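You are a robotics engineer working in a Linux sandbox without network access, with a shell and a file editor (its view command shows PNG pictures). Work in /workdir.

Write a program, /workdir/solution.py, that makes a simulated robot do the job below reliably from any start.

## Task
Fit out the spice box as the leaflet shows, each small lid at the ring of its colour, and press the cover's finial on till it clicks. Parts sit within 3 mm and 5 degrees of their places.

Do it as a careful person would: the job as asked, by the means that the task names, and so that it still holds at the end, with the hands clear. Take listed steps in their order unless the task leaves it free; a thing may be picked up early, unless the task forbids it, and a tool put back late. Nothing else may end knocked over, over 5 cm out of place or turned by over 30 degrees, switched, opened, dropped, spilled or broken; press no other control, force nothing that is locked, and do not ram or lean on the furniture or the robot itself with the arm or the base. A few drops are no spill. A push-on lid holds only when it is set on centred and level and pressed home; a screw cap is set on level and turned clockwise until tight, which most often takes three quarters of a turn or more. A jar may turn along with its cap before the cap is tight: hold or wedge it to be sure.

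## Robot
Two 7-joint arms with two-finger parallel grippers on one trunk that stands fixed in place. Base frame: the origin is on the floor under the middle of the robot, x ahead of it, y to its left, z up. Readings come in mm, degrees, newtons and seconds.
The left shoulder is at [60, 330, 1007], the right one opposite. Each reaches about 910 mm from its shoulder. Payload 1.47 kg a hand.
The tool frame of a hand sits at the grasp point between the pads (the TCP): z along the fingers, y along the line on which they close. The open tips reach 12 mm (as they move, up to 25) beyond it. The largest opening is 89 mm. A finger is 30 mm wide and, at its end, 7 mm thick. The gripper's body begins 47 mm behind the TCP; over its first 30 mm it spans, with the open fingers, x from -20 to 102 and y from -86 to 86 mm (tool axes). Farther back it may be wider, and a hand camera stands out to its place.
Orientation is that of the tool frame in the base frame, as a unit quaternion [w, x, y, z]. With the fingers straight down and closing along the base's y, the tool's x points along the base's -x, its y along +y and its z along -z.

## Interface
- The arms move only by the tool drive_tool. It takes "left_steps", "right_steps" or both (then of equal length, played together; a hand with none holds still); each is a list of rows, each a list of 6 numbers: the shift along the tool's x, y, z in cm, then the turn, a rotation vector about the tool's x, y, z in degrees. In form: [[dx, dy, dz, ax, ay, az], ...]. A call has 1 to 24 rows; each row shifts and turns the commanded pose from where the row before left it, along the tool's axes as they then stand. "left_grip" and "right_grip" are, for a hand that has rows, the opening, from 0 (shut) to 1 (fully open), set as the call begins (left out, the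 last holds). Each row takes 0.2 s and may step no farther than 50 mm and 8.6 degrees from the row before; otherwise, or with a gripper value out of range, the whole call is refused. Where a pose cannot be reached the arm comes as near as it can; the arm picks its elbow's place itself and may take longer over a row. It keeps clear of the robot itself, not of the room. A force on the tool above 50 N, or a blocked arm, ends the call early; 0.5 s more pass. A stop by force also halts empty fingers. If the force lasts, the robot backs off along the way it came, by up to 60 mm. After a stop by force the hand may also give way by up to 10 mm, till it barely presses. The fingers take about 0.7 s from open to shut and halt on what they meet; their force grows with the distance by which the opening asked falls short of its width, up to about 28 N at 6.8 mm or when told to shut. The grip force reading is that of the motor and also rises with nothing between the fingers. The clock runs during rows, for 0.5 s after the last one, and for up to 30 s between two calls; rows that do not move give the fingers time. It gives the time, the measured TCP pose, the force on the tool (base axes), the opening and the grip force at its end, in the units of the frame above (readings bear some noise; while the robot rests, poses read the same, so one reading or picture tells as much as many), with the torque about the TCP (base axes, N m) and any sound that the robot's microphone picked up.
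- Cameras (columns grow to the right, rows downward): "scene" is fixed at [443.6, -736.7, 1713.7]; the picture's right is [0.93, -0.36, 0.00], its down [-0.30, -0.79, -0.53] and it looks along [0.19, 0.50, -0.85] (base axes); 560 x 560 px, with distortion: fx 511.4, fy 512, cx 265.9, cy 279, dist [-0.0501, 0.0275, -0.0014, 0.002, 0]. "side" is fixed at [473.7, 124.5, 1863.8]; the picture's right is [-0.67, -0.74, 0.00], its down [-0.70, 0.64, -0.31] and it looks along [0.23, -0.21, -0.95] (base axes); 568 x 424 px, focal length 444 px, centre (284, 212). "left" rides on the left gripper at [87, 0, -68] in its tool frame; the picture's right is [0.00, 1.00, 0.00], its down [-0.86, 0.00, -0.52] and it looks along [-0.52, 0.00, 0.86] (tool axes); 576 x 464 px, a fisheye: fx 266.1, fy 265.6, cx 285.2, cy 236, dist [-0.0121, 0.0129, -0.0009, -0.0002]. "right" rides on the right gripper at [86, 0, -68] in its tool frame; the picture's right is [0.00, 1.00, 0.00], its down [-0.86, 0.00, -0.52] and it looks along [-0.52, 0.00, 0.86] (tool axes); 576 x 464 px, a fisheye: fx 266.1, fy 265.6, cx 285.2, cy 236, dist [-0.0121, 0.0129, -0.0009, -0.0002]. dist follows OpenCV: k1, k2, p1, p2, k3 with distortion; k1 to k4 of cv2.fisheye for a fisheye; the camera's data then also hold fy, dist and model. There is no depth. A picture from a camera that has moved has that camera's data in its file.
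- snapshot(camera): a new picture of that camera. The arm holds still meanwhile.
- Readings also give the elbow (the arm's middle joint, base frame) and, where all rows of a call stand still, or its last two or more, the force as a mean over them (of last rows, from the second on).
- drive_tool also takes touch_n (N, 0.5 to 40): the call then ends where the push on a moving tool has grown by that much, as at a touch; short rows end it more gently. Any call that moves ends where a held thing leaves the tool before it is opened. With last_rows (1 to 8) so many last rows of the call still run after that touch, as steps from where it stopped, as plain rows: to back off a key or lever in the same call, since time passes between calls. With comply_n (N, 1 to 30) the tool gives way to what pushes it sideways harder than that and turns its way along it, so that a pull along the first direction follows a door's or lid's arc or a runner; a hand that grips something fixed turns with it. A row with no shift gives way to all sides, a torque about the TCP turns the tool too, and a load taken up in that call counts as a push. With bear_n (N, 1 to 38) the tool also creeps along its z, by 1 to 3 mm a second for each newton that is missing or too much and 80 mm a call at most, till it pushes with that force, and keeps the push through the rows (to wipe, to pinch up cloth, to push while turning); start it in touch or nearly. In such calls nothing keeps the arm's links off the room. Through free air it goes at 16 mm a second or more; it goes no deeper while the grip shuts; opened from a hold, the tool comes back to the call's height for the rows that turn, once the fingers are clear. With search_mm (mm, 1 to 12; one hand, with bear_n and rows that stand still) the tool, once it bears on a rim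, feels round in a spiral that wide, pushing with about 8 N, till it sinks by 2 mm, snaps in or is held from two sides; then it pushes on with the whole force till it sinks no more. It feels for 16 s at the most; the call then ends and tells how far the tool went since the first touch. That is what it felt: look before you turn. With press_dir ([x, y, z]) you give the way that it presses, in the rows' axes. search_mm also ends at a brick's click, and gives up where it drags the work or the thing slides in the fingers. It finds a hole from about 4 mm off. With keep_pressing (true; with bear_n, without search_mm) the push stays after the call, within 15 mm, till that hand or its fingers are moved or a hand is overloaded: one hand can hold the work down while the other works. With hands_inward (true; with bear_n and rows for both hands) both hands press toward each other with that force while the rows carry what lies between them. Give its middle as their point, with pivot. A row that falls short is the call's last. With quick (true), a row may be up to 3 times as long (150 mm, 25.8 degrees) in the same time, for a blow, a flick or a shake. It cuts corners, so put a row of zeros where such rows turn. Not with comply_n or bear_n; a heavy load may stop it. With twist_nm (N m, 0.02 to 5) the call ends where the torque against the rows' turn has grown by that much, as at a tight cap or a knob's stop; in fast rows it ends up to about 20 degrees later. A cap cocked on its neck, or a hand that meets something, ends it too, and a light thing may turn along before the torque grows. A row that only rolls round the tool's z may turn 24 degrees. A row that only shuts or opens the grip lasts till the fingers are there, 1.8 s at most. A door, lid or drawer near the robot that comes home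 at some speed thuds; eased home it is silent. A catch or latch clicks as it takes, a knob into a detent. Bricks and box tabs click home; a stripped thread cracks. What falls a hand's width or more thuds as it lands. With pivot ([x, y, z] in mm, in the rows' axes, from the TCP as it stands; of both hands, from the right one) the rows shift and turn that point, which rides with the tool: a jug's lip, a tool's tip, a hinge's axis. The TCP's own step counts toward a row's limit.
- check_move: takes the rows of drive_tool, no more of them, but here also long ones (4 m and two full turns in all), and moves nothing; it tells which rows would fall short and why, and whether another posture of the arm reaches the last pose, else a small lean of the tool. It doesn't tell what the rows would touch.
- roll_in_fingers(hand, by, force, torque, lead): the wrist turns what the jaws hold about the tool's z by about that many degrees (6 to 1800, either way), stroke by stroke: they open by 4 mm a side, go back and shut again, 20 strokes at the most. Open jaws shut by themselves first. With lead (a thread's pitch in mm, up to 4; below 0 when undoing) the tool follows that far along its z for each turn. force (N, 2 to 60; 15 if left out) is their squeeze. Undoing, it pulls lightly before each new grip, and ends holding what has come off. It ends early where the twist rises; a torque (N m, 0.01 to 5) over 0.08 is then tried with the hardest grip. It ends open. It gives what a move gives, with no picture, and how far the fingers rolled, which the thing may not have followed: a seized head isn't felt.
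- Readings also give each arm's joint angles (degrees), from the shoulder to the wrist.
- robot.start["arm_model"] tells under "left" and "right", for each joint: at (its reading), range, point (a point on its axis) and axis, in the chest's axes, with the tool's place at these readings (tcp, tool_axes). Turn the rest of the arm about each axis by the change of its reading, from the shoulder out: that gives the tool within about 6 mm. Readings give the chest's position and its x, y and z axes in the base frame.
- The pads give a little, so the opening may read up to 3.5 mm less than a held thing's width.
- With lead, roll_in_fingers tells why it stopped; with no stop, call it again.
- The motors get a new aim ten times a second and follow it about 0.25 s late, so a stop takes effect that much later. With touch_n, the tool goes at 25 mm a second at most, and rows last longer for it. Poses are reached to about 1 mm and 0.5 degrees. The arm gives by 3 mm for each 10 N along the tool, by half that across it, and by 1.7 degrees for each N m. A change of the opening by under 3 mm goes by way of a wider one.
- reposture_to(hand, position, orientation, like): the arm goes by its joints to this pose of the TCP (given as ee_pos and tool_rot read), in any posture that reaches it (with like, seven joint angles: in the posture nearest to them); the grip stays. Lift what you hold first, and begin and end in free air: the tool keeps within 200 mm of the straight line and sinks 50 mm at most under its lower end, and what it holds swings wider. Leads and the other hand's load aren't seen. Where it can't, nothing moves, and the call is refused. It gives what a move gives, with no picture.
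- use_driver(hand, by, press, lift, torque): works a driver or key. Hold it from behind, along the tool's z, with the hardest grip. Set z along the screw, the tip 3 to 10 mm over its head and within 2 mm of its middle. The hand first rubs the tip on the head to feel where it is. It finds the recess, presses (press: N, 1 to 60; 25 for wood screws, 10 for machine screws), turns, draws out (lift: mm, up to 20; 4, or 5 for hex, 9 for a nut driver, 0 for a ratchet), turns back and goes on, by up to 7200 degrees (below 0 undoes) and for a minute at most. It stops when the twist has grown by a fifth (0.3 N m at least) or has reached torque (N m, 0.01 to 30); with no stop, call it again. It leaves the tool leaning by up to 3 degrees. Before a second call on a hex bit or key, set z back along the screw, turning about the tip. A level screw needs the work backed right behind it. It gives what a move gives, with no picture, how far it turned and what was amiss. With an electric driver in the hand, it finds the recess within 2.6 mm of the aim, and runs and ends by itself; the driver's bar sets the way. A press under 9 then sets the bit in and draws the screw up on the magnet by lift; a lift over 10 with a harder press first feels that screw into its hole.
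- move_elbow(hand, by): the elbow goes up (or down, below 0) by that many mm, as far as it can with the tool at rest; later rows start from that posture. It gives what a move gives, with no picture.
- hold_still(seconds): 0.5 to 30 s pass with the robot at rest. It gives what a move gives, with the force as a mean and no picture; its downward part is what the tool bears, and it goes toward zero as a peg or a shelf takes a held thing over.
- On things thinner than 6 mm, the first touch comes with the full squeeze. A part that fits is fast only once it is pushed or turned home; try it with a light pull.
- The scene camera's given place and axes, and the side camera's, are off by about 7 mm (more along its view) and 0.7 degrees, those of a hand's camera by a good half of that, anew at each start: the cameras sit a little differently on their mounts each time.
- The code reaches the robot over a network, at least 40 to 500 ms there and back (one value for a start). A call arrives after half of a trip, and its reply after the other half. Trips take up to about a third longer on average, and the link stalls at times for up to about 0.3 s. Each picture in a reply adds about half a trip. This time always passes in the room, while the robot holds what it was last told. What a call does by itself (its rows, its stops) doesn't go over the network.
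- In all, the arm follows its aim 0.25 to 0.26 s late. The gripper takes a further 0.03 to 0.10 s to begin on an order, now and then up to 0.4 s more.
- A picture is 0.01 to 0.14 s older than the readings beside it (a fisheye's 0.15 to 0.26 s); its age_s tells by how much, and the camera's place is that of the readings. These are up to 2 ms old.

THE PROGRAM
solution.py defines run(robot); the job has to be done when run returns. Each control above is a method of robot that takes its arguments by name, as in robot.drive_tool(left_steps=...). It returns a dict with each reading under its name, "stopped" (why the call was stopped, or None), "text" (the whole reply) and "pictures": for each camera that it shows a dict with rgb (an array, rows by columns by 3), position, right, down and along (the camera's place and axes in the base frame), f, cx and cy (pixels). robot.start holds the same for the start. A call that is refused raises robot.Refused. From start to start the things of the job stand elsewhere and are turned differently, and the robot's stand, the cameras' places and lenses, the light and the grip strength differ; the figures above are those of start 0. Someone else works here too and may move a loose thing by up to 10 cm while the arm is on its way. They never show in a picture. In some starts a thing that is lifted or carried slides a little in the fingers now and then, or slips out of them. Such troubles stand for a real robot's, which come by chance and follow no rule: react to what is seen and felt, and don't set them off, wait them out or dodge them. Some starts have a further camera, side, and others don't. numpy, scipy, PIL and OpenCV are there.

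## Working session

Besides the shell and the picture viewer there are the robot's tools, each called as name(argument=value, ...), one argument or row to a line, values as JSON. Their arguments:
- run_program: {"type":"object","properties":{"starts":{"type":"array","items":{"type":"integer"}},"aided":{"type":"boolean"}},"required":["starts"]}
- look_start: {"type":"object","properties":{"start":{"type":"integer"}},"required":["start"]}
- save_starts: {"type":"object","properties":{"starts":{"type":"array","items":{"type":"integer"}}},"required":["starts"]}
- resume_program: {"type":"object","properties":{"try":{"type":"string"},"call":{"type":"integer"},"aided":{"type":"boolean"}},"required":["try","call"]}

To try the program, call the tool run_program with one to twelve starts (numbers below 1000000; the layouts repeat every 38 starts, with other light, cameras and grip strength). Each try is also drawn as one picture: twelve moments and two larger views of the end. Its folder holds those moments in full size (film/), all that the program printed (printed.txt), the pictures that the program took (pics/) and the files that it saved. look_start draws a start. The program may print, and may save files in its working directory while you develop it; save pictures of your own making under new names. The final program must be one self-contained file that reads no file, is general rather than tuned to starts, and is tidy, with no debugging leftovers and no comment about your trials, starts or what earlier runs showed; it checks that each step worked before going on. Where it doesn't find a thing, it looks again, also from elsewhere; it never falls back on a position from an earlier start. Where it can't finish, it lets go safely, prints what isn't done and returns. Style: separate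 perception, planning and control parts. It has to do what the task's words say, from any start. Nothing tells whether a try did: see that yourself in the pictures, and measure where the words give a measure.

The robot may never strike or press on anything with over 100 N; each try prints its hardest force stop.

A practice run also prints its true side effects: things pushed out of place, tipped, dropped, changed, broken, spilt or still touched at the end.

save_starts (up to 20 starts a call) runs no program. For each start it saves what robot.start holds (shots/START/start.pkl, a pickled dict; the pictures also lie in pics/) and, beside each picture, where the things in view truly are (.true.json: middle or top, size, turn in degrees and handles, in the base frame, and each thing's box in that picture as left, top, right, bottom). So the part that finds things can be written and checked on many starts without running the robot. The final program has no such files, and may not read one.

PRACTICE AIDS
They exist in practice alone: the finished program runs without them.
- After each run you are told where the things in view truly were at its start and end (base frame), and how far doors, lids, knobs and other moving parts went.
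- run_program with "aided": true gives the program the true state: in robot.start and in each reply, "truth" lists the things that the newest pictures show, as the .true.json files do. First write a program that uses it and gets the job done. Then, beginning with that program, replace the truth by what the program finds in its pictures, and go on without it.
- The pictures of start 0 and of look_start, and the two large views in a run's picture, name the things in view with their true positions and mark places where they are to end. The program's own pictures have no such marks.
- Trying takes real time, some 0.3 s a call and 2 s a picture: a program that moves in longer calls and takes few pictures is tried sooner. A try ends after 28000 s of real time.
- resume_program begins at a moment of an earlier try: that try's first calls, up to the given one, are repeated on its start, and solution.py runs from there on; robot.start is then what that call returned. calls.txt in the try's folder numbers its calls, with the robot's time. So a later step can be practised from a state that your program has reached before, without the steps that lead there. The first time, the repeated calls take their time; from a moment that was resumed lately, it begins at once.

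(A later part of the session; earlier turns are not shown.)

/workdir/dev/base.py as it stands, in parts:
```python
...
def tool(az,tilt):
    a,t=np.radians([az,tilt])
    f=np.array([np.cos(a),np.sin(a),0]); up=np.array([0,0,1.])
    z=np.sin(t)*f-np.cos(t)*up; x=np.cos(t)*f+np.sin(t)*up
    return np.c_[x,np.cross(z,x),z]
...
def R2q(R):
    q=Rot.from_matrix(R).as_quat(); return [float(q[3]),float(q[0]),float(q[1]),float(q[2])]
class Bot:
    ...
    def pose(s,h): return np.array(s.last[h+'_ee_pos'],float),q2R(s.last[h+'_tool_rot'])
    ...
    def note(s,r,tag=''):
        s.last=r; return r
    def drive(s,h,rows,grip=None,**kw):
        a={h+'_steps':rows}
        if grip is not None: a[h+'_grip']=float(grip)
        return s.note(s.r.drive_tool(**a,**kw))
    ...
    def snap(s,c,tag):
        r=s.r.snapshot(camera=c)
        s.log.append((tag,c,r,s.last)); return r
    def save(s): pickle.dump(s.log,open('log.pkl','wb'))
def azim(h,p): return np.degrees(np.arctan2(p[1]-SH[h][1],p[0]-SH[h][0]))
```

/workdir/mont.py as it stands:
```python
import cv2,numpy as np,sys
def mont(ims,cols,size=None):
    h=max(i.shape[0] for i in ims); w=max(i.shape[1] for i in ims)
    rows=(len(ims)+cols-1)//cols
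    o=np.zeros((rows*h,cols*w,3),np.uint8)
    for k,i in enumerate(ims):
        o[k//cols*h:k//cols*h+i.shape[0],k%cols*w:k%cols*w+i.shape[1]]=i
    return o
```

run_program(
  starts=[0],
  aided=true,
)

```text
start 0: the program ran to its end; ended at 30 s after 25 calls; force stops 0; side effects: none; picture: runs/004_start0/film.png
truly, at the start (base frame, mm): spice box middle [770.0, -150.0, 755.0], turned -90.0 degrees; wooden liner middle [873.0, 129.0, 748.0], turned -64.0 degrees; spice cup middle [584.0, 243.0, 758.0], turned -67.0 degrees; white cup lid middle [655.0, -383.0, 753.0], turned -85.0 degrees; spice cup middle [570.0, 164.0, 758.0], turned -79.0 degrees; red cup lid middle [578.0, -459.0, 753.0], turned -105.0 degrees; spice cup middle [569.0, 88.0, 758.0], turned -95.0 degrees; orange cup lid middle [660.0, -570.0, 753.0], turned -93.0 degrees; spice cup middle [588.0, 17.0, 758.0], turned -87.0 degrees; yellow cup lid middle [568.0, -285.0, 753.0], turned -93.0 degrees; spice cup middle [661.0, 248.0, 758.0], turned -91.0 degrees; green cup lid middle [657.0, -479.0, 753.0], turned -80.0 degrees; spice cup middle [684.0, 172.0, 758.0], turned -112.0 degrees; blue cup lid middle [578.0, -566.0, 753.0], turned -62.0 degrees; spice cup middle [699.0, 72.0, 758.0], turned -74.0 degrees; purple cup lid middle [568.0, -373.0, 753.0], turned -93.0 degrees
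truly, at the end (base frame, mm): spice box middle [770.0, -150.0, 755.0], turned -90.0 degrees; wooden liner middle [873.0, 129.0, 748.0], turned -64.0 degrees; spice cup middle [584.0, 243.0, 758.0], turned -67.0 degrees; white cup lid middle [655.0, -383.0, 753.0], turned -85.0 degrees; spice cup middle [570.0, 164.0, 758.0], turned -79.0 degrees; red cup lid middle [578.0, -459.0, 753.0], turned -105.0 degrees; spice cup middle [569.0, 88.0, 758.0], turned -95.0 degrees; orange cup lid middle [660.0, -570.0, 753.0], turned -93.0 degrees; spice cup middle [588.0, 17.0, 758.0], turned -87.0 degrees; yellow cup lid middle [568.0, -285.0, 753.0], turned -93.0 degrees; spice cup middle [661.0, 248.0, 758.0], turned -91.0 degrees; green cup lid middle [657.0, -479.0, 753.0], turned -80.0 degrees; spice cup middle [684.0, 172.0, 758.0], turned -112.0 degrees; blue cup lid middle [578.0, -566.0, 753.0], turned -62.0 degrees; spice cup middle [699.0, 72.0, 758.0], turned -74.0 degrees; purple cup lid middle [568.0, -373.0, 753.0], turned -93.0 degrees
73.0, 129.0, 748.0], [194.0, 193.0, 16.0], [740.0, 756.0])]
18.1 go right [ 526.9 -132.2  749.6] err [4.4 1.2 9. ] [-0.32 -1.24  0.65] F [3.1, 3.4, 12.6] M [-0.39, -0.41, 0.16] open 89.4 0.4 q [41.4, 44.9, -30.4, 142.1, -29.0, -61.6, 20.8] stop None pics []
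finialside 1.1628601551055908 1.649425983428955 ['stopped', 'text', 'taken', 'truth', 'pictures'] [('spice box', [770.0, -150.0, 755.0], [209.0, 209.0, 30.0], [740.0, 770.0]), ('wooden liner', [873.0, 129.0, 748.0], [194.0, 193.0, 16.0], [740.0, 756.0])]
21.9 go right [ 500. -400. 1000.] err [ -2.4  -1.3 -11.9] [ 0.36  1.39 -0.37] F [0.0, 0.1, -0.4] M [-0.03, 0.02, 0.02] open 88.3 0.1 q [10.0, -5.0, -24.4, 118.9, -168.7, -33.5, 157.9] stop None pics []
23.3 go left [669.2 139.6 994.4] err [-0.6 -0.4  0.9] [ 0.15 -0.1   0.4 ] F [0.7, -1.2, -1.2] M [0.03, 0.02, 0.0] open 88.8 0.0 q [-100.3, -27.3, 111.4, 110.1, 49.1, 30.2, -32.6] stop None pics []
lover 1.680006742477417 1.6973414421081543 ['stopped', 'text', 'taken', 'truth', 'pictures'] [('spice box', [770.0, -150.0, 755.0], [209.0, 209.0, 30.0], [740.0, 770.0]), ('wooden liner', [873.0, 129.0, 748.0], [194.0, 193.0, 16.0], [740.0, 756.0])]
25.3 go left [818.7 137.9 804.4] err [ 1.8 -0.9  1.5] [-0.24 -0.05 -0.32] F [0.4, -0.1, 0.9] M [0.02, 0.01, 0.0] open 88.8 0.2 q [-137.5, -66.2, 136.0, 69.9, 69.8, 30.1, -37.0] stop None pics []
liner 1.841461420059204 1.649359941482544 ['stopped', 'text', 'taken', 'truth', 'pictures'] [('spice box', [770.0, -150.0, 755.0], [209.0, 209.0, 30.0], [740.0, 770.0]), ('wooden liner', [873.0, 129.0, 748.0], [194.0, 193.0, 16.0], [740.0, 756.0])]
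27.4 go left [609.5 140.5 814.4] err [-1.7 -1.  -2.6] [-0.2   0.    0.14] F [1.2, -0.4, -0.2] M [0.02, 0.01, 0.02] open 88.8 0.0 q [-120.2, -31.0, 145.5, 119.7, 96.6, 8.1, -78.3] stop None pics []
cups 1.7982072830200195 2.0645151138305664 ['stopped', 'text', 'taken', 'truth', 'pictures'] [('spice box', [770.0, -150.0, 755.0], [209.0, 209.0, 30.0], [740.0, 770.0]), ('wooden liner', [873.0, 129.0, 748.0], [194.0, 193.0, 16.0], [740.0, 756.0])]
30.1 go left [922.5 -70.5 892.4] err [-47.6  33.4 -14. ] [1.85 4.34 0.94] F [-0.4, 0.3, 0.2] M [0.0, 0.03, 0.02] open 88.8 0.0 q [-146.4, -90.5, 129.2, 20.3, 71.6, 17.6, -21.2] stop None pics []
leaflet 2.648434638977051 1.5964164733886719 ['stopped', 'text', 'taken', 'truth', 'pictures'] [('spice box', [770.0, -150.0, 755.0], [209.0, 209.0, 30.0], [740.0, 770.0]), ('wooden liner', [873.0, 129.0, 748.0], [194.0, 193.0, 16.0], [740.0, 756.0])]
```

```bash
cd /workdir; ls runs/004_start0 runs/004_start0/pics; grep " go " runs/004_start0/printed.txt; grep -A22 '^rover' runs/004_start0/printed.txt | cut -c1-600 | head -12; grep dict_keys runs/004_start0/printed.txt
python3 -c "
from mont import *
import glob
fs=sorted(glob.glob('runs/004_start0/pics/*.png')); print(fs)
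ims=[cv2.imread(f) for f in fs if '000_' not in f]
cv2.imwrite('v/a.png',mont(ims,3))
"
```

```text
runs/004_start0:
calls.txt
film
film.png
log.pkl
pics
printed.txt
solution.py

runs/004_start0/pics:
000_left.json
000_left.png
000_right.json
000_right.png
000_scene.json
000_scene.png
000_side.json
000_side.png
005_right.json
005_right.png
007_right.json
007_right.png
010_right.json
010_right.png
012_right.json
012_right.png
014_right.json
014_right.png
017_right.json
017_right.png
019_right.json
019_right.png
023_left.json
023_left.png
025_left.json
025_left.png
028_left.json
028_left.png
030_left.json
030_left.png
7.7 go right [ 647.9 -396.4  994.4] err [ 1.8 -0.1  0.8] [-0.37 -0.18 -0.04] F [-0.6, 0.4, 0.0] M [0.0, 0.02, 0.01] open 88.9 0.0 q [-41.3, 3.9, 34.9, 123.6, -6.7, 18.1, 4.9] stop None pics []
9.7 go right [ 568.6 -452.4  804.4] err [-1.6 -1.2 -1.8] [ 0.35 -0.09  0.16] F [-0.4, 0.2, 0.1] M [-0.02, 0.02, 0.0] open 88.9 0.0 q [3.2, 21.1, -24.8, 141.8, -34.6, -20.0, 32.7] stop None pics []
11.7 go right [ 758.  -425.6  874.4] err [0.5 3.9 1.2] [-0.11  0.24 -0.18] F [-0.6, 1.0, 0.2] M [-0.08, 0.04, -0.05] open 88.9 0.1 q [-25.6, 35.4, 18.6, 99.9, -34.4, 13.3, 25.6] stop None pics []
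13.1 go right [ 705.7 -430.9  809.7] err [ 1.6 -2.8  0.1] [ 0.22 -0.2   0.47] F [0.5, 0.4, -0.3] M [0.0, 0.01, -0.05] open 88.9 0.1 q [13.9, 46.6, -31.9, 119.4, -20.8, -40.8, 34.7] stop None pics []
15.1 go right [ 738.7 -157.9  814.4] err [-1.8 -0.9  0.6] [-0.41  0.12 -0.37] F [-0.3, -0.1, 0.4] M [0.03, 0.01, 0.04] open 88.9 0.1 q [3.9, 40.2, 8.2, 101.4, -34.0, 4.7, 27.7] stop None pics []
16.8 go right [ 570.3 -112.6  804.4] err [ 1.3  0.9 -2.4] [ 0.23 -0.35 -0.17] F [-1.5, 0.0, 0.1] M [0.0, -0.01, 0.02] open 88.9 0.0 q [34.3, 24.5, -18.6, 134.7, -34.9, -16.7, 33.6] stop None pics []
18.1 go right [ 526.9 -132.2  749.6] err [4.4 1.2 9. ] [-0.32 -1.24  0.65] F [3.1, 3.4, 12.6] M [-0.39, -0.41, 0.16] open 89.4 0.4 q [41.4, 44.9, -30.4, 142.1, -29.0, -61.6, 20.8] stop None pics []
21.9 go right [ 500. -400. 1000.] err [ -2.4  -1.3 -11.9] [ 0.36  1.39 -0.37] F [0.0, 0.1, -0.4] M [-0.03, 0.02, 0.02] open 88.3 0.1 q [10.0, -5.0, -24.4, 118.9, -168.7, -33.5, 157.9] stop None pics []
23.3 go left [669.2 139.6 994.4] err [-0.6 -0.4  0.9] [ 0.15 -0.1   0.4 ] F [0.7, -1.2, -1.2] M [0.03, 0.02, 0.0] open 88.8 0.0 q [-100.3, -27.3, 111.4, 110.1, 49.1, 30.2, -32.6] stop None pics []
25.3 go left [818.7 137.9 804.4] err [ 1.8 -0.9  1.5] [-0.24 -0.05 -0.32] F [0.4, -0.1, 0.9] M [0.02, 0.01, 0.0] open 88.8 0.2 q [-137.5, -66.2, 136.0, 69.9, 69.8, 30.1, -37.0] stop None pics []
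27.4 go left [609.5 140.5 814.4] err [-1.7 -1.  -2.6] [-0.2   0.    0.14] F [1.2, -0.4, -0.2] M [0.02, 0.01, 0.02] open 88.8 0.0 q [-120.2, -31.0, 145.5, 119.7, 96.6, 8.1, -78.3] stop None pics []
30.1 go left [922.5 -70.5 892.4] err [-47.6  33.4 -14. ] [1.85 4.34 0.94] F [-0.4, 0.3, 0.2] M [0.0, 0.03, 0.02] open 88.8 0.0 q [-146.4, -90.5, 129.2, 20.3, 71.6, 17.6, -21.2] stop None pics []
rover 1.620908498764038 1.5982873439788818 ['stopped', 'text', 'taken', 'truth', 'pictures'] [('spice box', [770.0, -150.0, 755.0], [209.0, 209.0, 30.0], [740.0, 770.0]), ('wooden liner', [873.0, 129.0, 748.0], [194.0, 193.0, 16.0], [740.0, 756.0])]
taken
clock: 7.7
left_ee_pos: [560.0, 250.2, 979.9]
left_tool_rot: [0.0, 0.954, -0.001, 0.299]
left_force: [-0.2, -0.6, 0.4]
left_moment: [0.01, 0.02, -0.02]
left_opening: 88.8
left_grip_force: 0.0
left_joint angles: [-60.8, -31.5, 70.5, 137.9, 52.4, 26.0, -26.6]
left_elbow: [38.9, 186.6, 1267.9]
right_ee_pos: [649.7, -396.5, 995.2]
dict_keys(['stopped', 'text', 'clock', 'left_ee_pos', 'left_tool_rot', 'left_force', 'left_moment', 'left_opening', 'left_grip_force', 'left_joint angles', 'left_elbow', 'right_ee_pos', 'right_tool_rot', 'right_force', 'right_moment', 'right_opening', 'right_grip_force', 'right_joint angles', 'right_elbow', "right joints allow a turn about the tool's z of", 'chest position', 'chest axes', 'truth', 'pictures'])
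['runs/004_start0/pics/000_left.png', 'runs/004_start0/pics/000_right.png', 'runs/004_start0/pics/000_scene.png', 'runs/004_start0/pics/000_side.png', 'runs/004_start0/pics/005_right.png', 'runs/004_start0/pics/007_right.png', 'runs/004_start0/pics/010_right.png', 'runs/004_start0/pics/012_right.png', 'runs/004_start0/pics/014_right.png', 'runs/004_start0/pics/017_right.png', 'runs/004_start0/pics/019_right.png', 'runs/004_start0/pics/023_left.png', 'runs/004_start0/pics/025_left.png', 'runs/004_start0/pics/028_left.png', 'runs/004_start0/pics/030_left.png']
```

View /workdir/v/a.png

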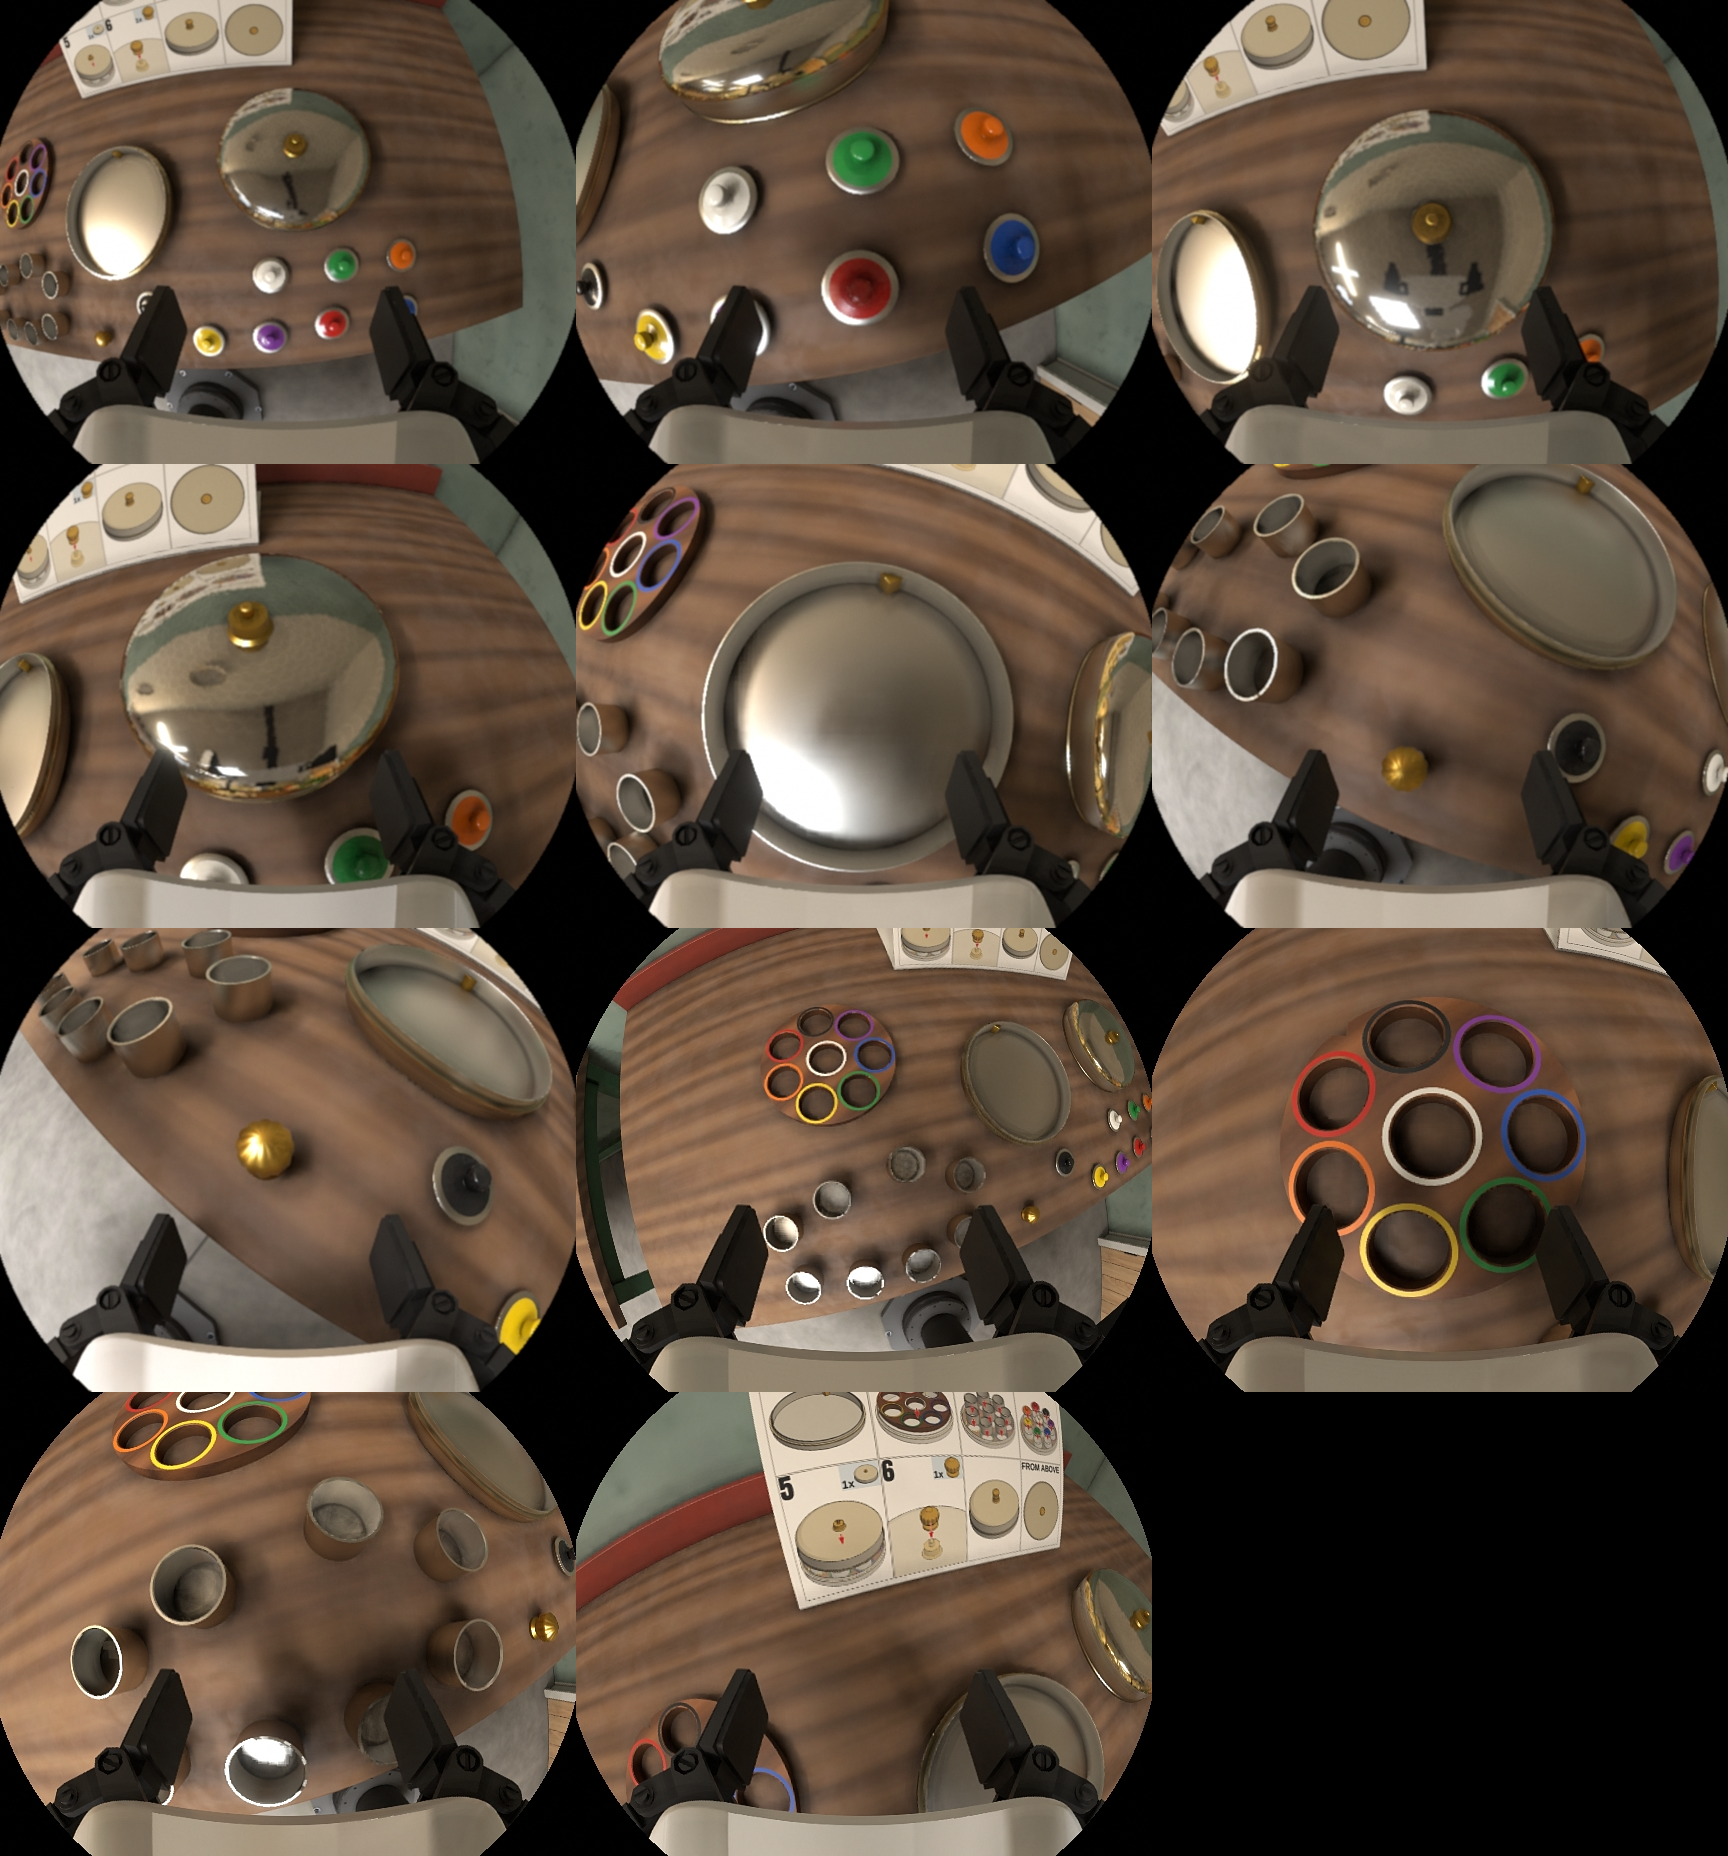

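```bash
cd /workdir; python3 -c "
from mont import *
P='runs/004_start0/pics/'
def c(f,x,y,r):
    im=cv2.imread(P+f+'.png'); im=cv2.copyMakeBorder(im,100,100,100,100,0)[y-r+100:y+r+100,x-r+100:x+r+100]
    im=(255*(im/255.)**0.8).astype(np.uint8)
    return cv2.resize(im,(500,500),interpolation=cv2.INTER_CUBIC)
ims=[c('012_right',250,160,40),c('010_right',280,222,40),c('019_right',266,220,40),c('028_left',545,235,30),c('019_right',465,257,50),c('007_right',287,160,50),c('014_right',312,120,40),c('025_left',230,100,70),c('030_left',355,140,45)]
cv2.imwrite('v/a.png',mont(ims,3))
"
```

```text
(no output)
```

View /workdir/v/a.png

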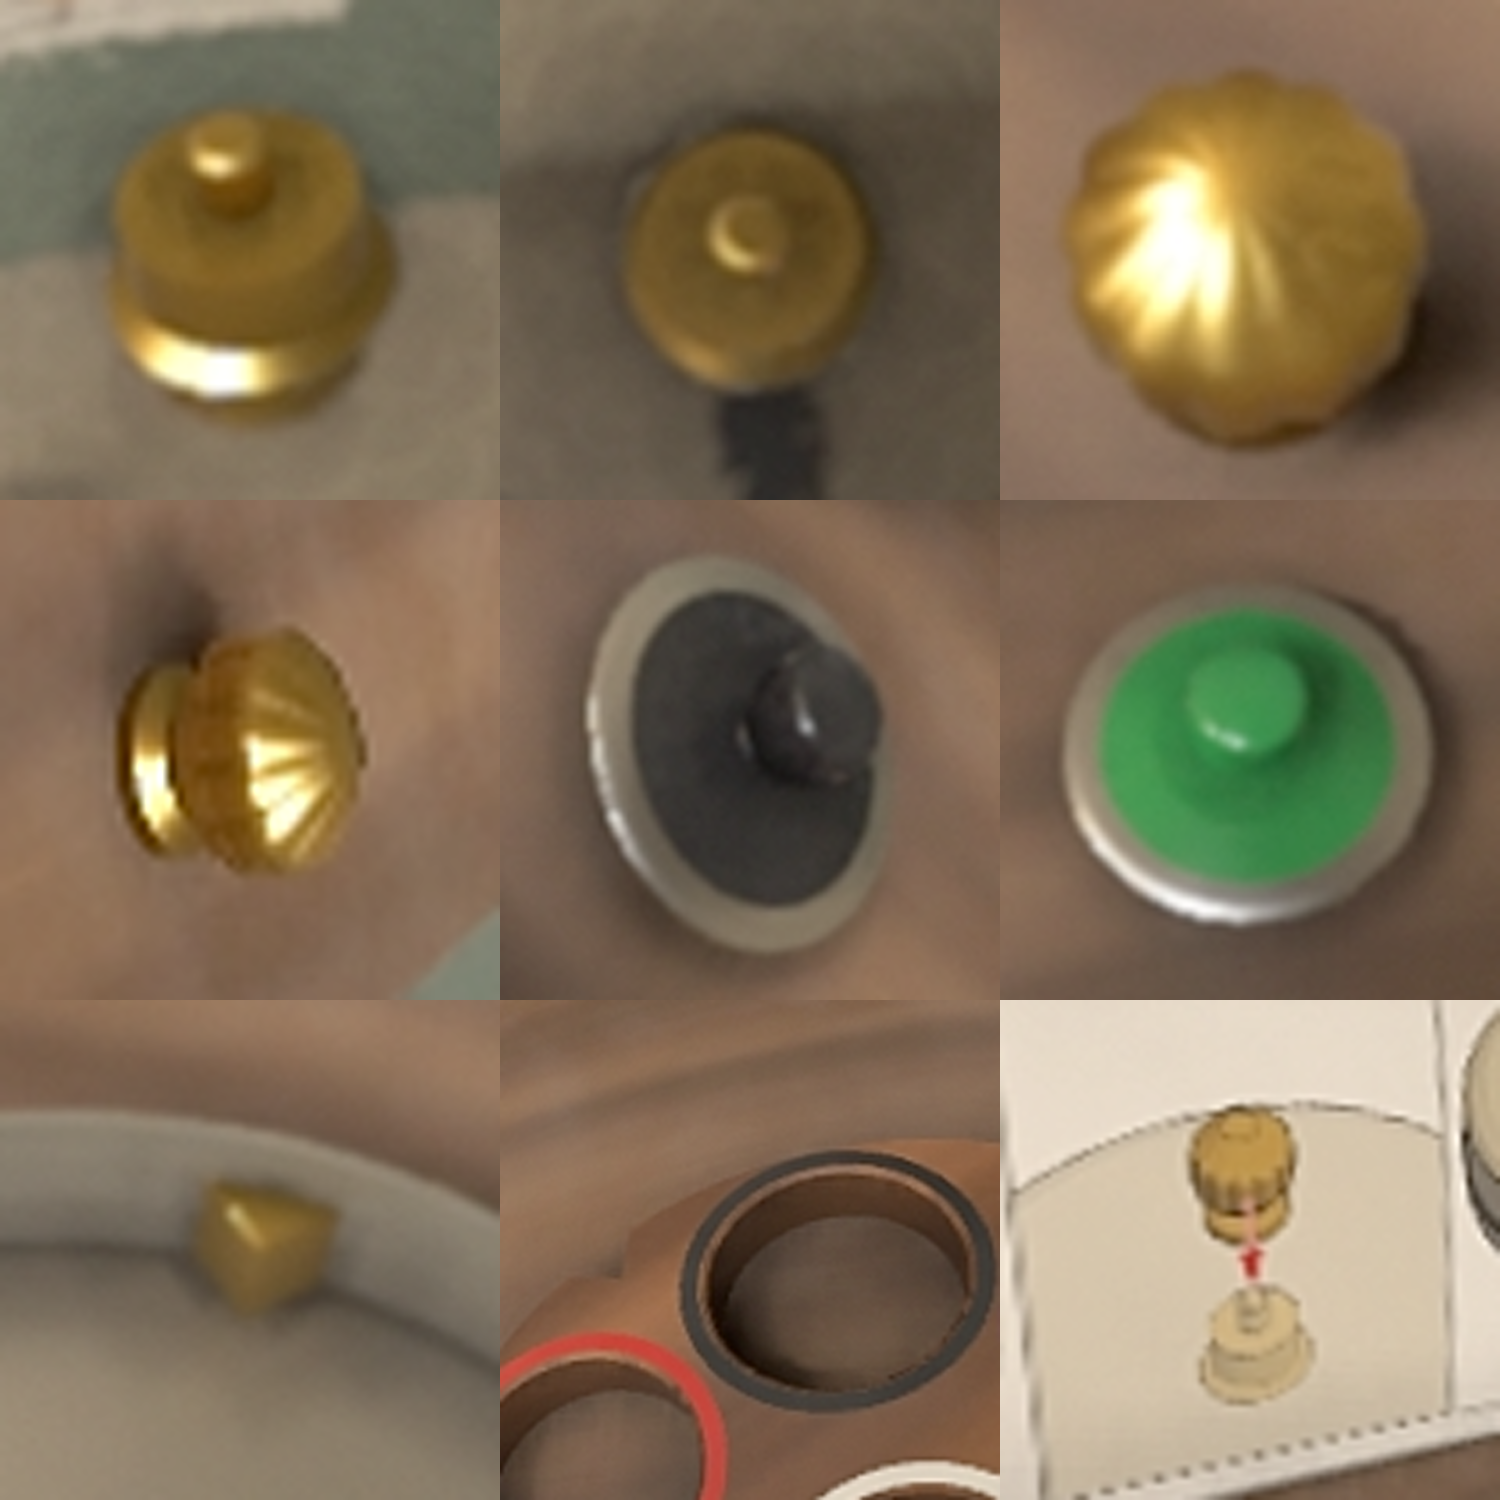

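```bash
cd /workdir; cat > dev/e2.py <<'E'
def run(robot):
    b=Bot(robot)
    cmd={}
    for h,y in (('left',250),('right',-330)):
        b.note(robot.reposture_to(hand=h,position=[560,y,980],orientation=R2q(tool(0,35))))
        cmd[h]=(np.array([560,y,980.]),tool(0,35))
    def go(h,p,R=None,still=2,grip=None,mm=40,**kw):
        p=np.array(p,float); R=cmd[h][1] if R is None else R
        rows=b.rows(*cmd[h],[(p,R)],mm)+[[0]*6]*still
        for i in range(0,len(rows),24): r=b.drive(h,rows[i:i+24],grip,**kw)
        cmd[h]=(p,R); p1,R1=b.pose(h)
        print(f"{r['clock']:.1f} go {h} {p.round(1)} err {(p1-p).round(1)} {np.degrees(Rot.from_matrix(R1@R.T).as_rotvec()).round(2)} F {r[h+'_force']} open {r[h+'_opening']} q {r[h+'_joint angles']} stop {r['stopped']}")
    def look(h,x,y,z,tag,tilt=35,az=0):
        R=tool(azim(h,(x,y))+az,tilt)
        go(h,np.array([x,y,z])-R@np.array([87,0,-68]),R)
        b.snap(h,tag)
    look('left',800,130,950,'cal')
    for i in range(3): go('left',cmd['left'][0],still=0)
    look('left',850,130,900,'cal')
    look('left',780,170,900,'cal',tilt=55)
    look('left',810,50,930,'cal',tilt=35,az=50)
    look('left',810,220,930,'cal',tilt=35,az=-45)
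    look('left',800,130,900,'cal',tilt=15)
    look('left',650,130,920,'cups')
    look('left',620,210,920,'cups')
    look('left',720,-50,920,'box',tilt=45)
    go('left',[560,250,980],tool(0,35))
    look('right',770,-150,950,'box')
    look('right',830,-150,900,'box',tilt=30)
    look('right',700,-230,920,'box',tilt=45,az=40)
    look('right',700,-60,920,'box',tilt=35,az=-45)
    look('right',600,-100,890,'finial')
    look('right',600,-200,890,'finial',az=40)
    look('right',600,-330,890,'lids')
    look('right',620,-460,890,'lids')
    look('right',640,-560,890,'lids',az=50)
    look('right',700,-430,900,'cover',tilt=45)
    look('right',820,-430,950,'cover')
    look('right',700,-580,880,'cover',tilt=40,az=40)
    # finger length by touching the table
    go('right',[700,-560,900],tool(-20,20))
    R=tool(-20,0)
    for tilt,g in ((0,1.0),(0,0.55),(0,0.25),(0,0.0),(35,0.55),(35,0.15),(45,0.55)):
        R=tool(-30,tilt)
        go('right',[640,-680,820],R,grip=g,still=3)
        b.snap('right',f'fing{tilt}_{g}')
        go('right',[640,-680,775],R)
        go('right',[640,-680,745],R,still=0,mm=2,touch_n=3)
        print('TOUCH',tilt,g,b.last['right_opening'],b.pose('right')[0],b.last['right_force'])
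        if g==1.0: print(b.last['text'])
        b.drive('right',[[0]*6]*3); print('   rest',b.pose('right')[0],b.last['right_force'])
        cmd['right']=(b.pose('right')[0],R)
        go('right',[640,-680,820],R)
    b.save()
E
cat dev/base.py dev/e2.py > solution.py
```

```text
(no output)
```

run_program(
  starts=[0,7],
  aided=true,
)

```text
start 0: the program ran to its end; ended at 115 s after 91 calls; force stops 0; side effects: none; picture: runs/005_start0/film.png
truly, at the start (base frame, mm): spice box middle [770.0, -150.0, 755.0], turned -90.0 degrees; wooden liner middle [873.0, 129.0, 748.0], turned -64.0 degrees; spice cup middle [584.0, 243.0, 758.0], turned -67.0 degrees; white cup lid middle [655.0, -383.0, 753.0], turned -85.0 degrees; spice cup middle [570.0, 164.0, 758.0], turned -79.0 degrees; red cup lid middle [578.0, -459.0, 753.0], turned -105.0 degrees; spice cup middle [569.0, 88.0, 758.0], turned -95.0 degrees; orange cup lid middle [660.0, -570.0, 753.0], turned -93.0 degrees; spice cup middle [588.0, 17.0, 758.0], turned -87.0 degrees; yellow cup lid middle [568.0, -285.0, 753.0], turned -93.0 degrees; spice cup middle [661.0, 248.0, 758.0], turned -91.0 degrees; green cup lid middle [657.0, -479.0, 753.0], turned -80.0 degrees; spice cup middle [684.0, 172.0, 758.0], turned -112.0 degrees; blue cup lid middle [578.0, -566.0, 753.0], turned -62.0 degrees; spice cup middle [699.0, 72.0, 758.0], turned -74.0 degrees; purple cup lid middle [568.0, -373.0, 753.0], turned -93.0 degrees
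truly, at the end (base frame, mm): spice box middle [770.0, -150.0, 755.0], turned -90.0 degrees; wooden liner middle [873.0, 129.0, 748.0], turned -64.0 degrees; spice cup middle [584.0, 243.0, 758.0], turned -67.0 degrees; white cup lid middle [655.0, -383.0, 753.0], turned -85.0 degrees; spice cup middle [570.0, 164.0, 758.0], turned -79.0 degrees; red cup lid middle [575.0, -469.0, 753.0], turned -107.0 degrees; spice cup middle [569.0, 88.0, 758.0], turned -95.0 degrees; orange cup lid middle [660.0, -570.0, 753.0], turned -93.0 degrees; spice cup middle [588.0, 17.0, 758.0], turned -87.0 degrees; yellow cup lid middle [568.0, -285.0, 753.0], turned -93.0 degrees; spice cup middle [661.0, 248.0, 758.0], turned -91.0 degrees; green cup lid middle [657.0, -479.0, 753.0], turned -80.0 degrees; spice cup middle [684.0, 172.0, 758.0], turned -112.0 degrees; blue cup lid middle [578.0, -566.0, 753.0], turned -62.0 degrees; spice cup middle [699.0, 72.0, 758.0], turned -74.0 degrees; purple cup lid middle [568.0, -373.0, 753.0], turned -93.0 degrees
[-0.4, 0.5, 0.2] open 49.3 q [-36.5, 42.2, 1.9, 106.6, -26.0, -4.2, 21.0] stop None
98.0 go right [ 640. -680.  745.] err [ 0.1 -0.2 22.3] [-0.03 -0.06 -0.02] F [1.0, 0.8, 0.8] open 49.3 q [-35.9, 43.2, 1.2, 106.3, -25.9, -5.0, 21.2] stop stopped in row 6 (right hand): the force on the tool changed by as much as was asked; the commanded pose now lies on the row's line, as far along as the tool got
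TOUCH 35 0.55 49.3 [ 640.1 -680.2  767.3] [1.0, 0.8, 0.8]
   rest [ 640.1 -680.2  767.3] [-0.1, 0.2, 0.5]
100.5 go right [ 640. -680.  820.] err [ 0.2 -0.2  0.5] [-0.06 -0.05  0.08] F [-0.6, -0.5, -0.3] open 49.3 q [-40.1, 36.2, 6.5, 108.1, -25.3, 1.0, 19.1] stop None
102.3 go right [ 640. -680.  820.] err [ 0.2 -0.2  0.5] [-0.06 -0.05  0.08] F [-0.2, -0.4, -0.3] open 13.2 q [-40.1, 36.2, 6.5, 108.1, -25.3, 1.0, 19.1] stop None
103.7 go right [ 640. -680.  775.] err [ 1.  -0.4  0.6] [-0.06 -0.05  0.08] F [0.3, -0.1, 0.1] open 13.2 q [-36.4, 42.2, 2.0, 106.5, -25.4, -4.1, 20.5] stop None
105.4 go right [ 640. -680.  745.] err [ 0.9  0.2 24.2] [-0.06 -0.05  0.08] F [0.3, -0.8, 0.7] open 13.2 q [-35.8, 43.0, 1.3, 106.4, -25.2, -4.8, 20.6] stop stopped in row 5 (right hand): the force on the tool changed by as much as was asked; the commanded pose now lies on the row's line, as far along as the tool got
TOUCH 35 0.15 13.2 [ 640.9 -679.8  769.2] [0.3, -0.8, 0.7]
   rest [ 640.9 -679.8  769.3] [0.4, 0.1, 0.6]
107.9 go right [ 640. -680.  820.] err [1.1 0.9 0.2] [-0.06 -0.05  0.08] F [0.0, 0.9, 0.3] open 13.2 q [-39.6, 36.2, 6.2, 108.1, -24.6, 0.9, 18.7] stop None
109.5 go right [ 640. -680.  820.] err [-0.3  0.1 -0.2] [-0.19 -0.12  0.08] F [0.4, 0.9, -0.8] open 49.2 q [-28.0, 38.1, -8.4, 113.3, -23.3, -17.9, 22.5] stop None
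110.9 go right [ 640. -680.  775.] err [-0.2  0.7 -0.7] [-0.19 -0.12  0.08] F [-0.6, 1.4, 0.6] open 49.2 q [-25.7, 45.2, -10.8, 111.3, -20.4, -22.9, 21.8] stop None
112.8 go right [ 640. -680.  745.] err [-0.4 -0.3 21.9] [-0.08 -0.14  0.12] F [-0.3, 0.7, 1.0] open 49.2 q [-25.7, 46.4, -10.8, 110.7, -20.1, -23.5, 21.7] stop stopped in row 7 (right hand): the force on the tool changed by as much as was asked; the commanded pose now lies on the row's line, as far along as the tool got
TOUCH 45 0.55 49.2 [ 639.6 -680.3  766.9] [-0.3, 0.7, 1.0]
   rest [ 639.6 -679.8  766.9] [-0.3, -0.2, 0.6]
115.3 go right [ 640. -680.  820.] err [-0.7 -1.3  0.3] [-0.19 -0.12  0.08] F [0.5, -0.4, 0.2] open 49.2 q [-28.5, 38.1, -7.9, 113.2, -23.0, -17.8, 22.0] stop None

start 7: the program ran to its end; ended at 115 s after 91 calls; force stops 0; side effects: sb cup3 on the floor; picture: runs/005_start7/film.png
truly, at the start (base frame, mm): spice box middle [770.0, -150.0, 755.0], turned -90.0 degrees; wooden liner middle [805.0, 124.0, 748.0], turned -65.0 degrees; spice cup middle [588.0, 286.0, 758.0], turned -96.0 degrees; white cup lid middle [651.0, -391.0, 753.0], turned -95.0 degrees; spice cup middle [588.0, 180.0, 758.0], turned -105.0 degrees; red cup lid middle [587.0, -474.0, 753.0], turned -89.0 degrees; spice cup middle [599.0, 111.0, 758.0], turned -89.0 degrees; orange cup lid middle [673.0, -542.0, 753.0], turned -95.0 degrees; spice cup middle [591.0, -19.0, 758.0], turned -74.0 degrees; yellow cup lid middle [589.0, -314.0, 753.0], turned -76.0 degrees; spice cup middle [680.0, 293.0, 758.0], turned -106.0 degrees; green cup lid middle [666.0, -474.0, 753.0], turned -89.0 degrees; spice cup middle [662.0, 158.0, 758.0], turned -90.0 degrees; blue cup lid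 middle [583.0, -561.0, 753.0], turned -63.0 degrees; spice cup middle [662.0, 78.0, 758.0], turned -90.0 degrees; purple cup lid middle [581.0, -407.0, 753.0], turned -92.0 degrees
truly, at the end (base frame, mm): spice box middle [770.0, -150.0, 755.0], turned -90.0 degrees; wooden liner middle [805.0, 124.0, 748.0], turned -65.0 degrees; spice cup middle [588.0, 286.0, 758.0], turned -96.0 degrees; white cup lid middle [651.0, -391.0, 753.0], turned -95.0 degrees; spice cup middle [588.0, 180.0, 758.0], turned -105.0 degrees; red cup lid middle [582.0, -541.0, 753.0], turned -71.0 degrees; spice cup middle [599.0, 111.0, 758.0], turned -89.0 degrees; orange cup lid middle [672.0, -553.0, 753.0], turned -92.0 degrees; spice cup middle [488.0, 329.0, 23.0], turned 3.0 degrees; yellow cup lid middle [589.0, -314.0, 753.0], turned -76.0 degrees; spice cup middle [680.0, 293.0, 758.0], turned -106.0 degrees; green cup lid middle [666.0, -474.0, 753.0], turned -89.0 degrees; spice cup middle [662.0, 158.0, 758.0], turned -90.0 degrees; blue cup lid middle [582.0, -588.0, 753.0], turned -67.0 degrees; spice cup middle [662.0, 78.0, 758.0], turned -90.0 degrees; purple cup lid middle [581.0, -407.0, 753.0], turned -92.0 degrees
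6, 97.1, 101.6, 121.0, 59.2, -53.4] stop None
97.9 go right [ 640. -680.  745.] err [ 1.2 -0.9 22.5] [-0.48 -0.39  0.72] F [0.4, 0.7, 1.0] open 48.4 q [-151.6, -92.0, 97.8, 101.3, 121.6, 58.7, -53.6] stop stopped in row 6 (right hand): the force on the tool changed by as much as was asked; the commanded pose now lies on the row's line, as far along as the tool got
TOUCH 35 0.55 48.4 [ 641.2 -680.9  767.5] [0.4, 0.7, 1.0]
   rest [ 641.2 -681.   767.5] [-0.2, 0.1, 0.3]
100.5 go right [ 640. -680.  820.] err [-0.5  2.5  0.2] [-0.48 -0.39  0.72] F [-0.3, -0.2, 0.5] open 48.4 q [-150.1, -87.8, 93.5, 103.6, 116.0, 61.7, -52.3] stop None
102.2 go right [ 640. -680.  820.] err [-1.2  2.2  0.3] [-0.36 -0.91  0.69] F [-0.3, -0.3, 0.5] open 13.8 q [-150.1, -87.6, 93.7, 103.9, 116.6, 61.7, -52.7] stop None
103.7 go right [ 640. -680.  775.] err [-1.4  2.2 -0.9] [-0.36 -0.91  0.69] F [0.1, -0.6, 0.7] open 13.8 q [-150.8, -90.4, 98.1, 102.6, 121.1, 58.4, -54.4] stop None
105.3 go right [ 640. -680.  745.] err [-0.7  1.4 24.2] [-0.36 -0.91  0.69] F [0.6, -0.2, 0.7] open 13.8 q [-151.0, -91.8, 97.8, 102.2, 122.1, 58.8, -54.0] stop stopped in row 5 (right hand): the force on the tool changed by as much as was asked; the commanded pose now lies on the row's line, as far along as the tool got
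TOUCH 35 0.15 13.8 [ 639.3 -678.6  769.2] [0.6, -0.2, 0.7]
   rest [ 639.4 -678.6  769.2] [-0.5, -0.4, 0.3]
107.9 go right [ 640. -680.  820.] err [-1.6  1.1 -0.6] [-0.36 -0.91  0.69] F [-0.7, -0.1, 0.3] open 13.8 q [-150.3, -87.8, 93.6, 103.8, 116.7, 61.8, -52.7] stop None
109.5 go right [ 640. -680.  820.] err [-1.1 -0.2  0. ] [-0.37 -0.77  0.72] F [0.3, -0.3, -0.7] open 48.4 q [-146.8, -89.5, 96.3, 108.6, 130.6, 55.3, -60.7] stop None
111.0 go right [ 640. -680.  775.] err [ 0.2 -0.8 -0.1] [-0.37 -0.77  0.72] F [0.3, 0.3, -1.0] open 48.4 q [-147.7, -93.6, 99.9, 106.4, 136.2, 53.3, -62.0] stop None
112.9 go right [ 640. -680.  745.] err [ 0.  -1.1 21.8] [-0.37 -0.77  0.72] F [-0.1, 0.6, 0.0] open 48.4 q [-147.9, -94.2, 100.6, 106.0, 137.1, 52.8, -62.3] stop stopped in row 7 (right hand): the force on the tool changed by as much as was asked; the commanded pose now lies on the row's line, as far along as the tool got
TOUCH 45 0.55 48.4 [ 640.  -681.1  766.8] [-0.1, 0.6, 0.0]
   rest [ 640.  -681.2  766.8] [0.1, -0.8, 0.7]
115.5 go right [ 640. -680.  820.] err [-1.2  0.9 -0.8] [-0.37 -0.77  0.72] F [0.3, 0.5, 0.6] open 48.4 q [-146.5, -89.8, 96.2, 108.8, 130.8, 55.6, -60.5] stop None
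```

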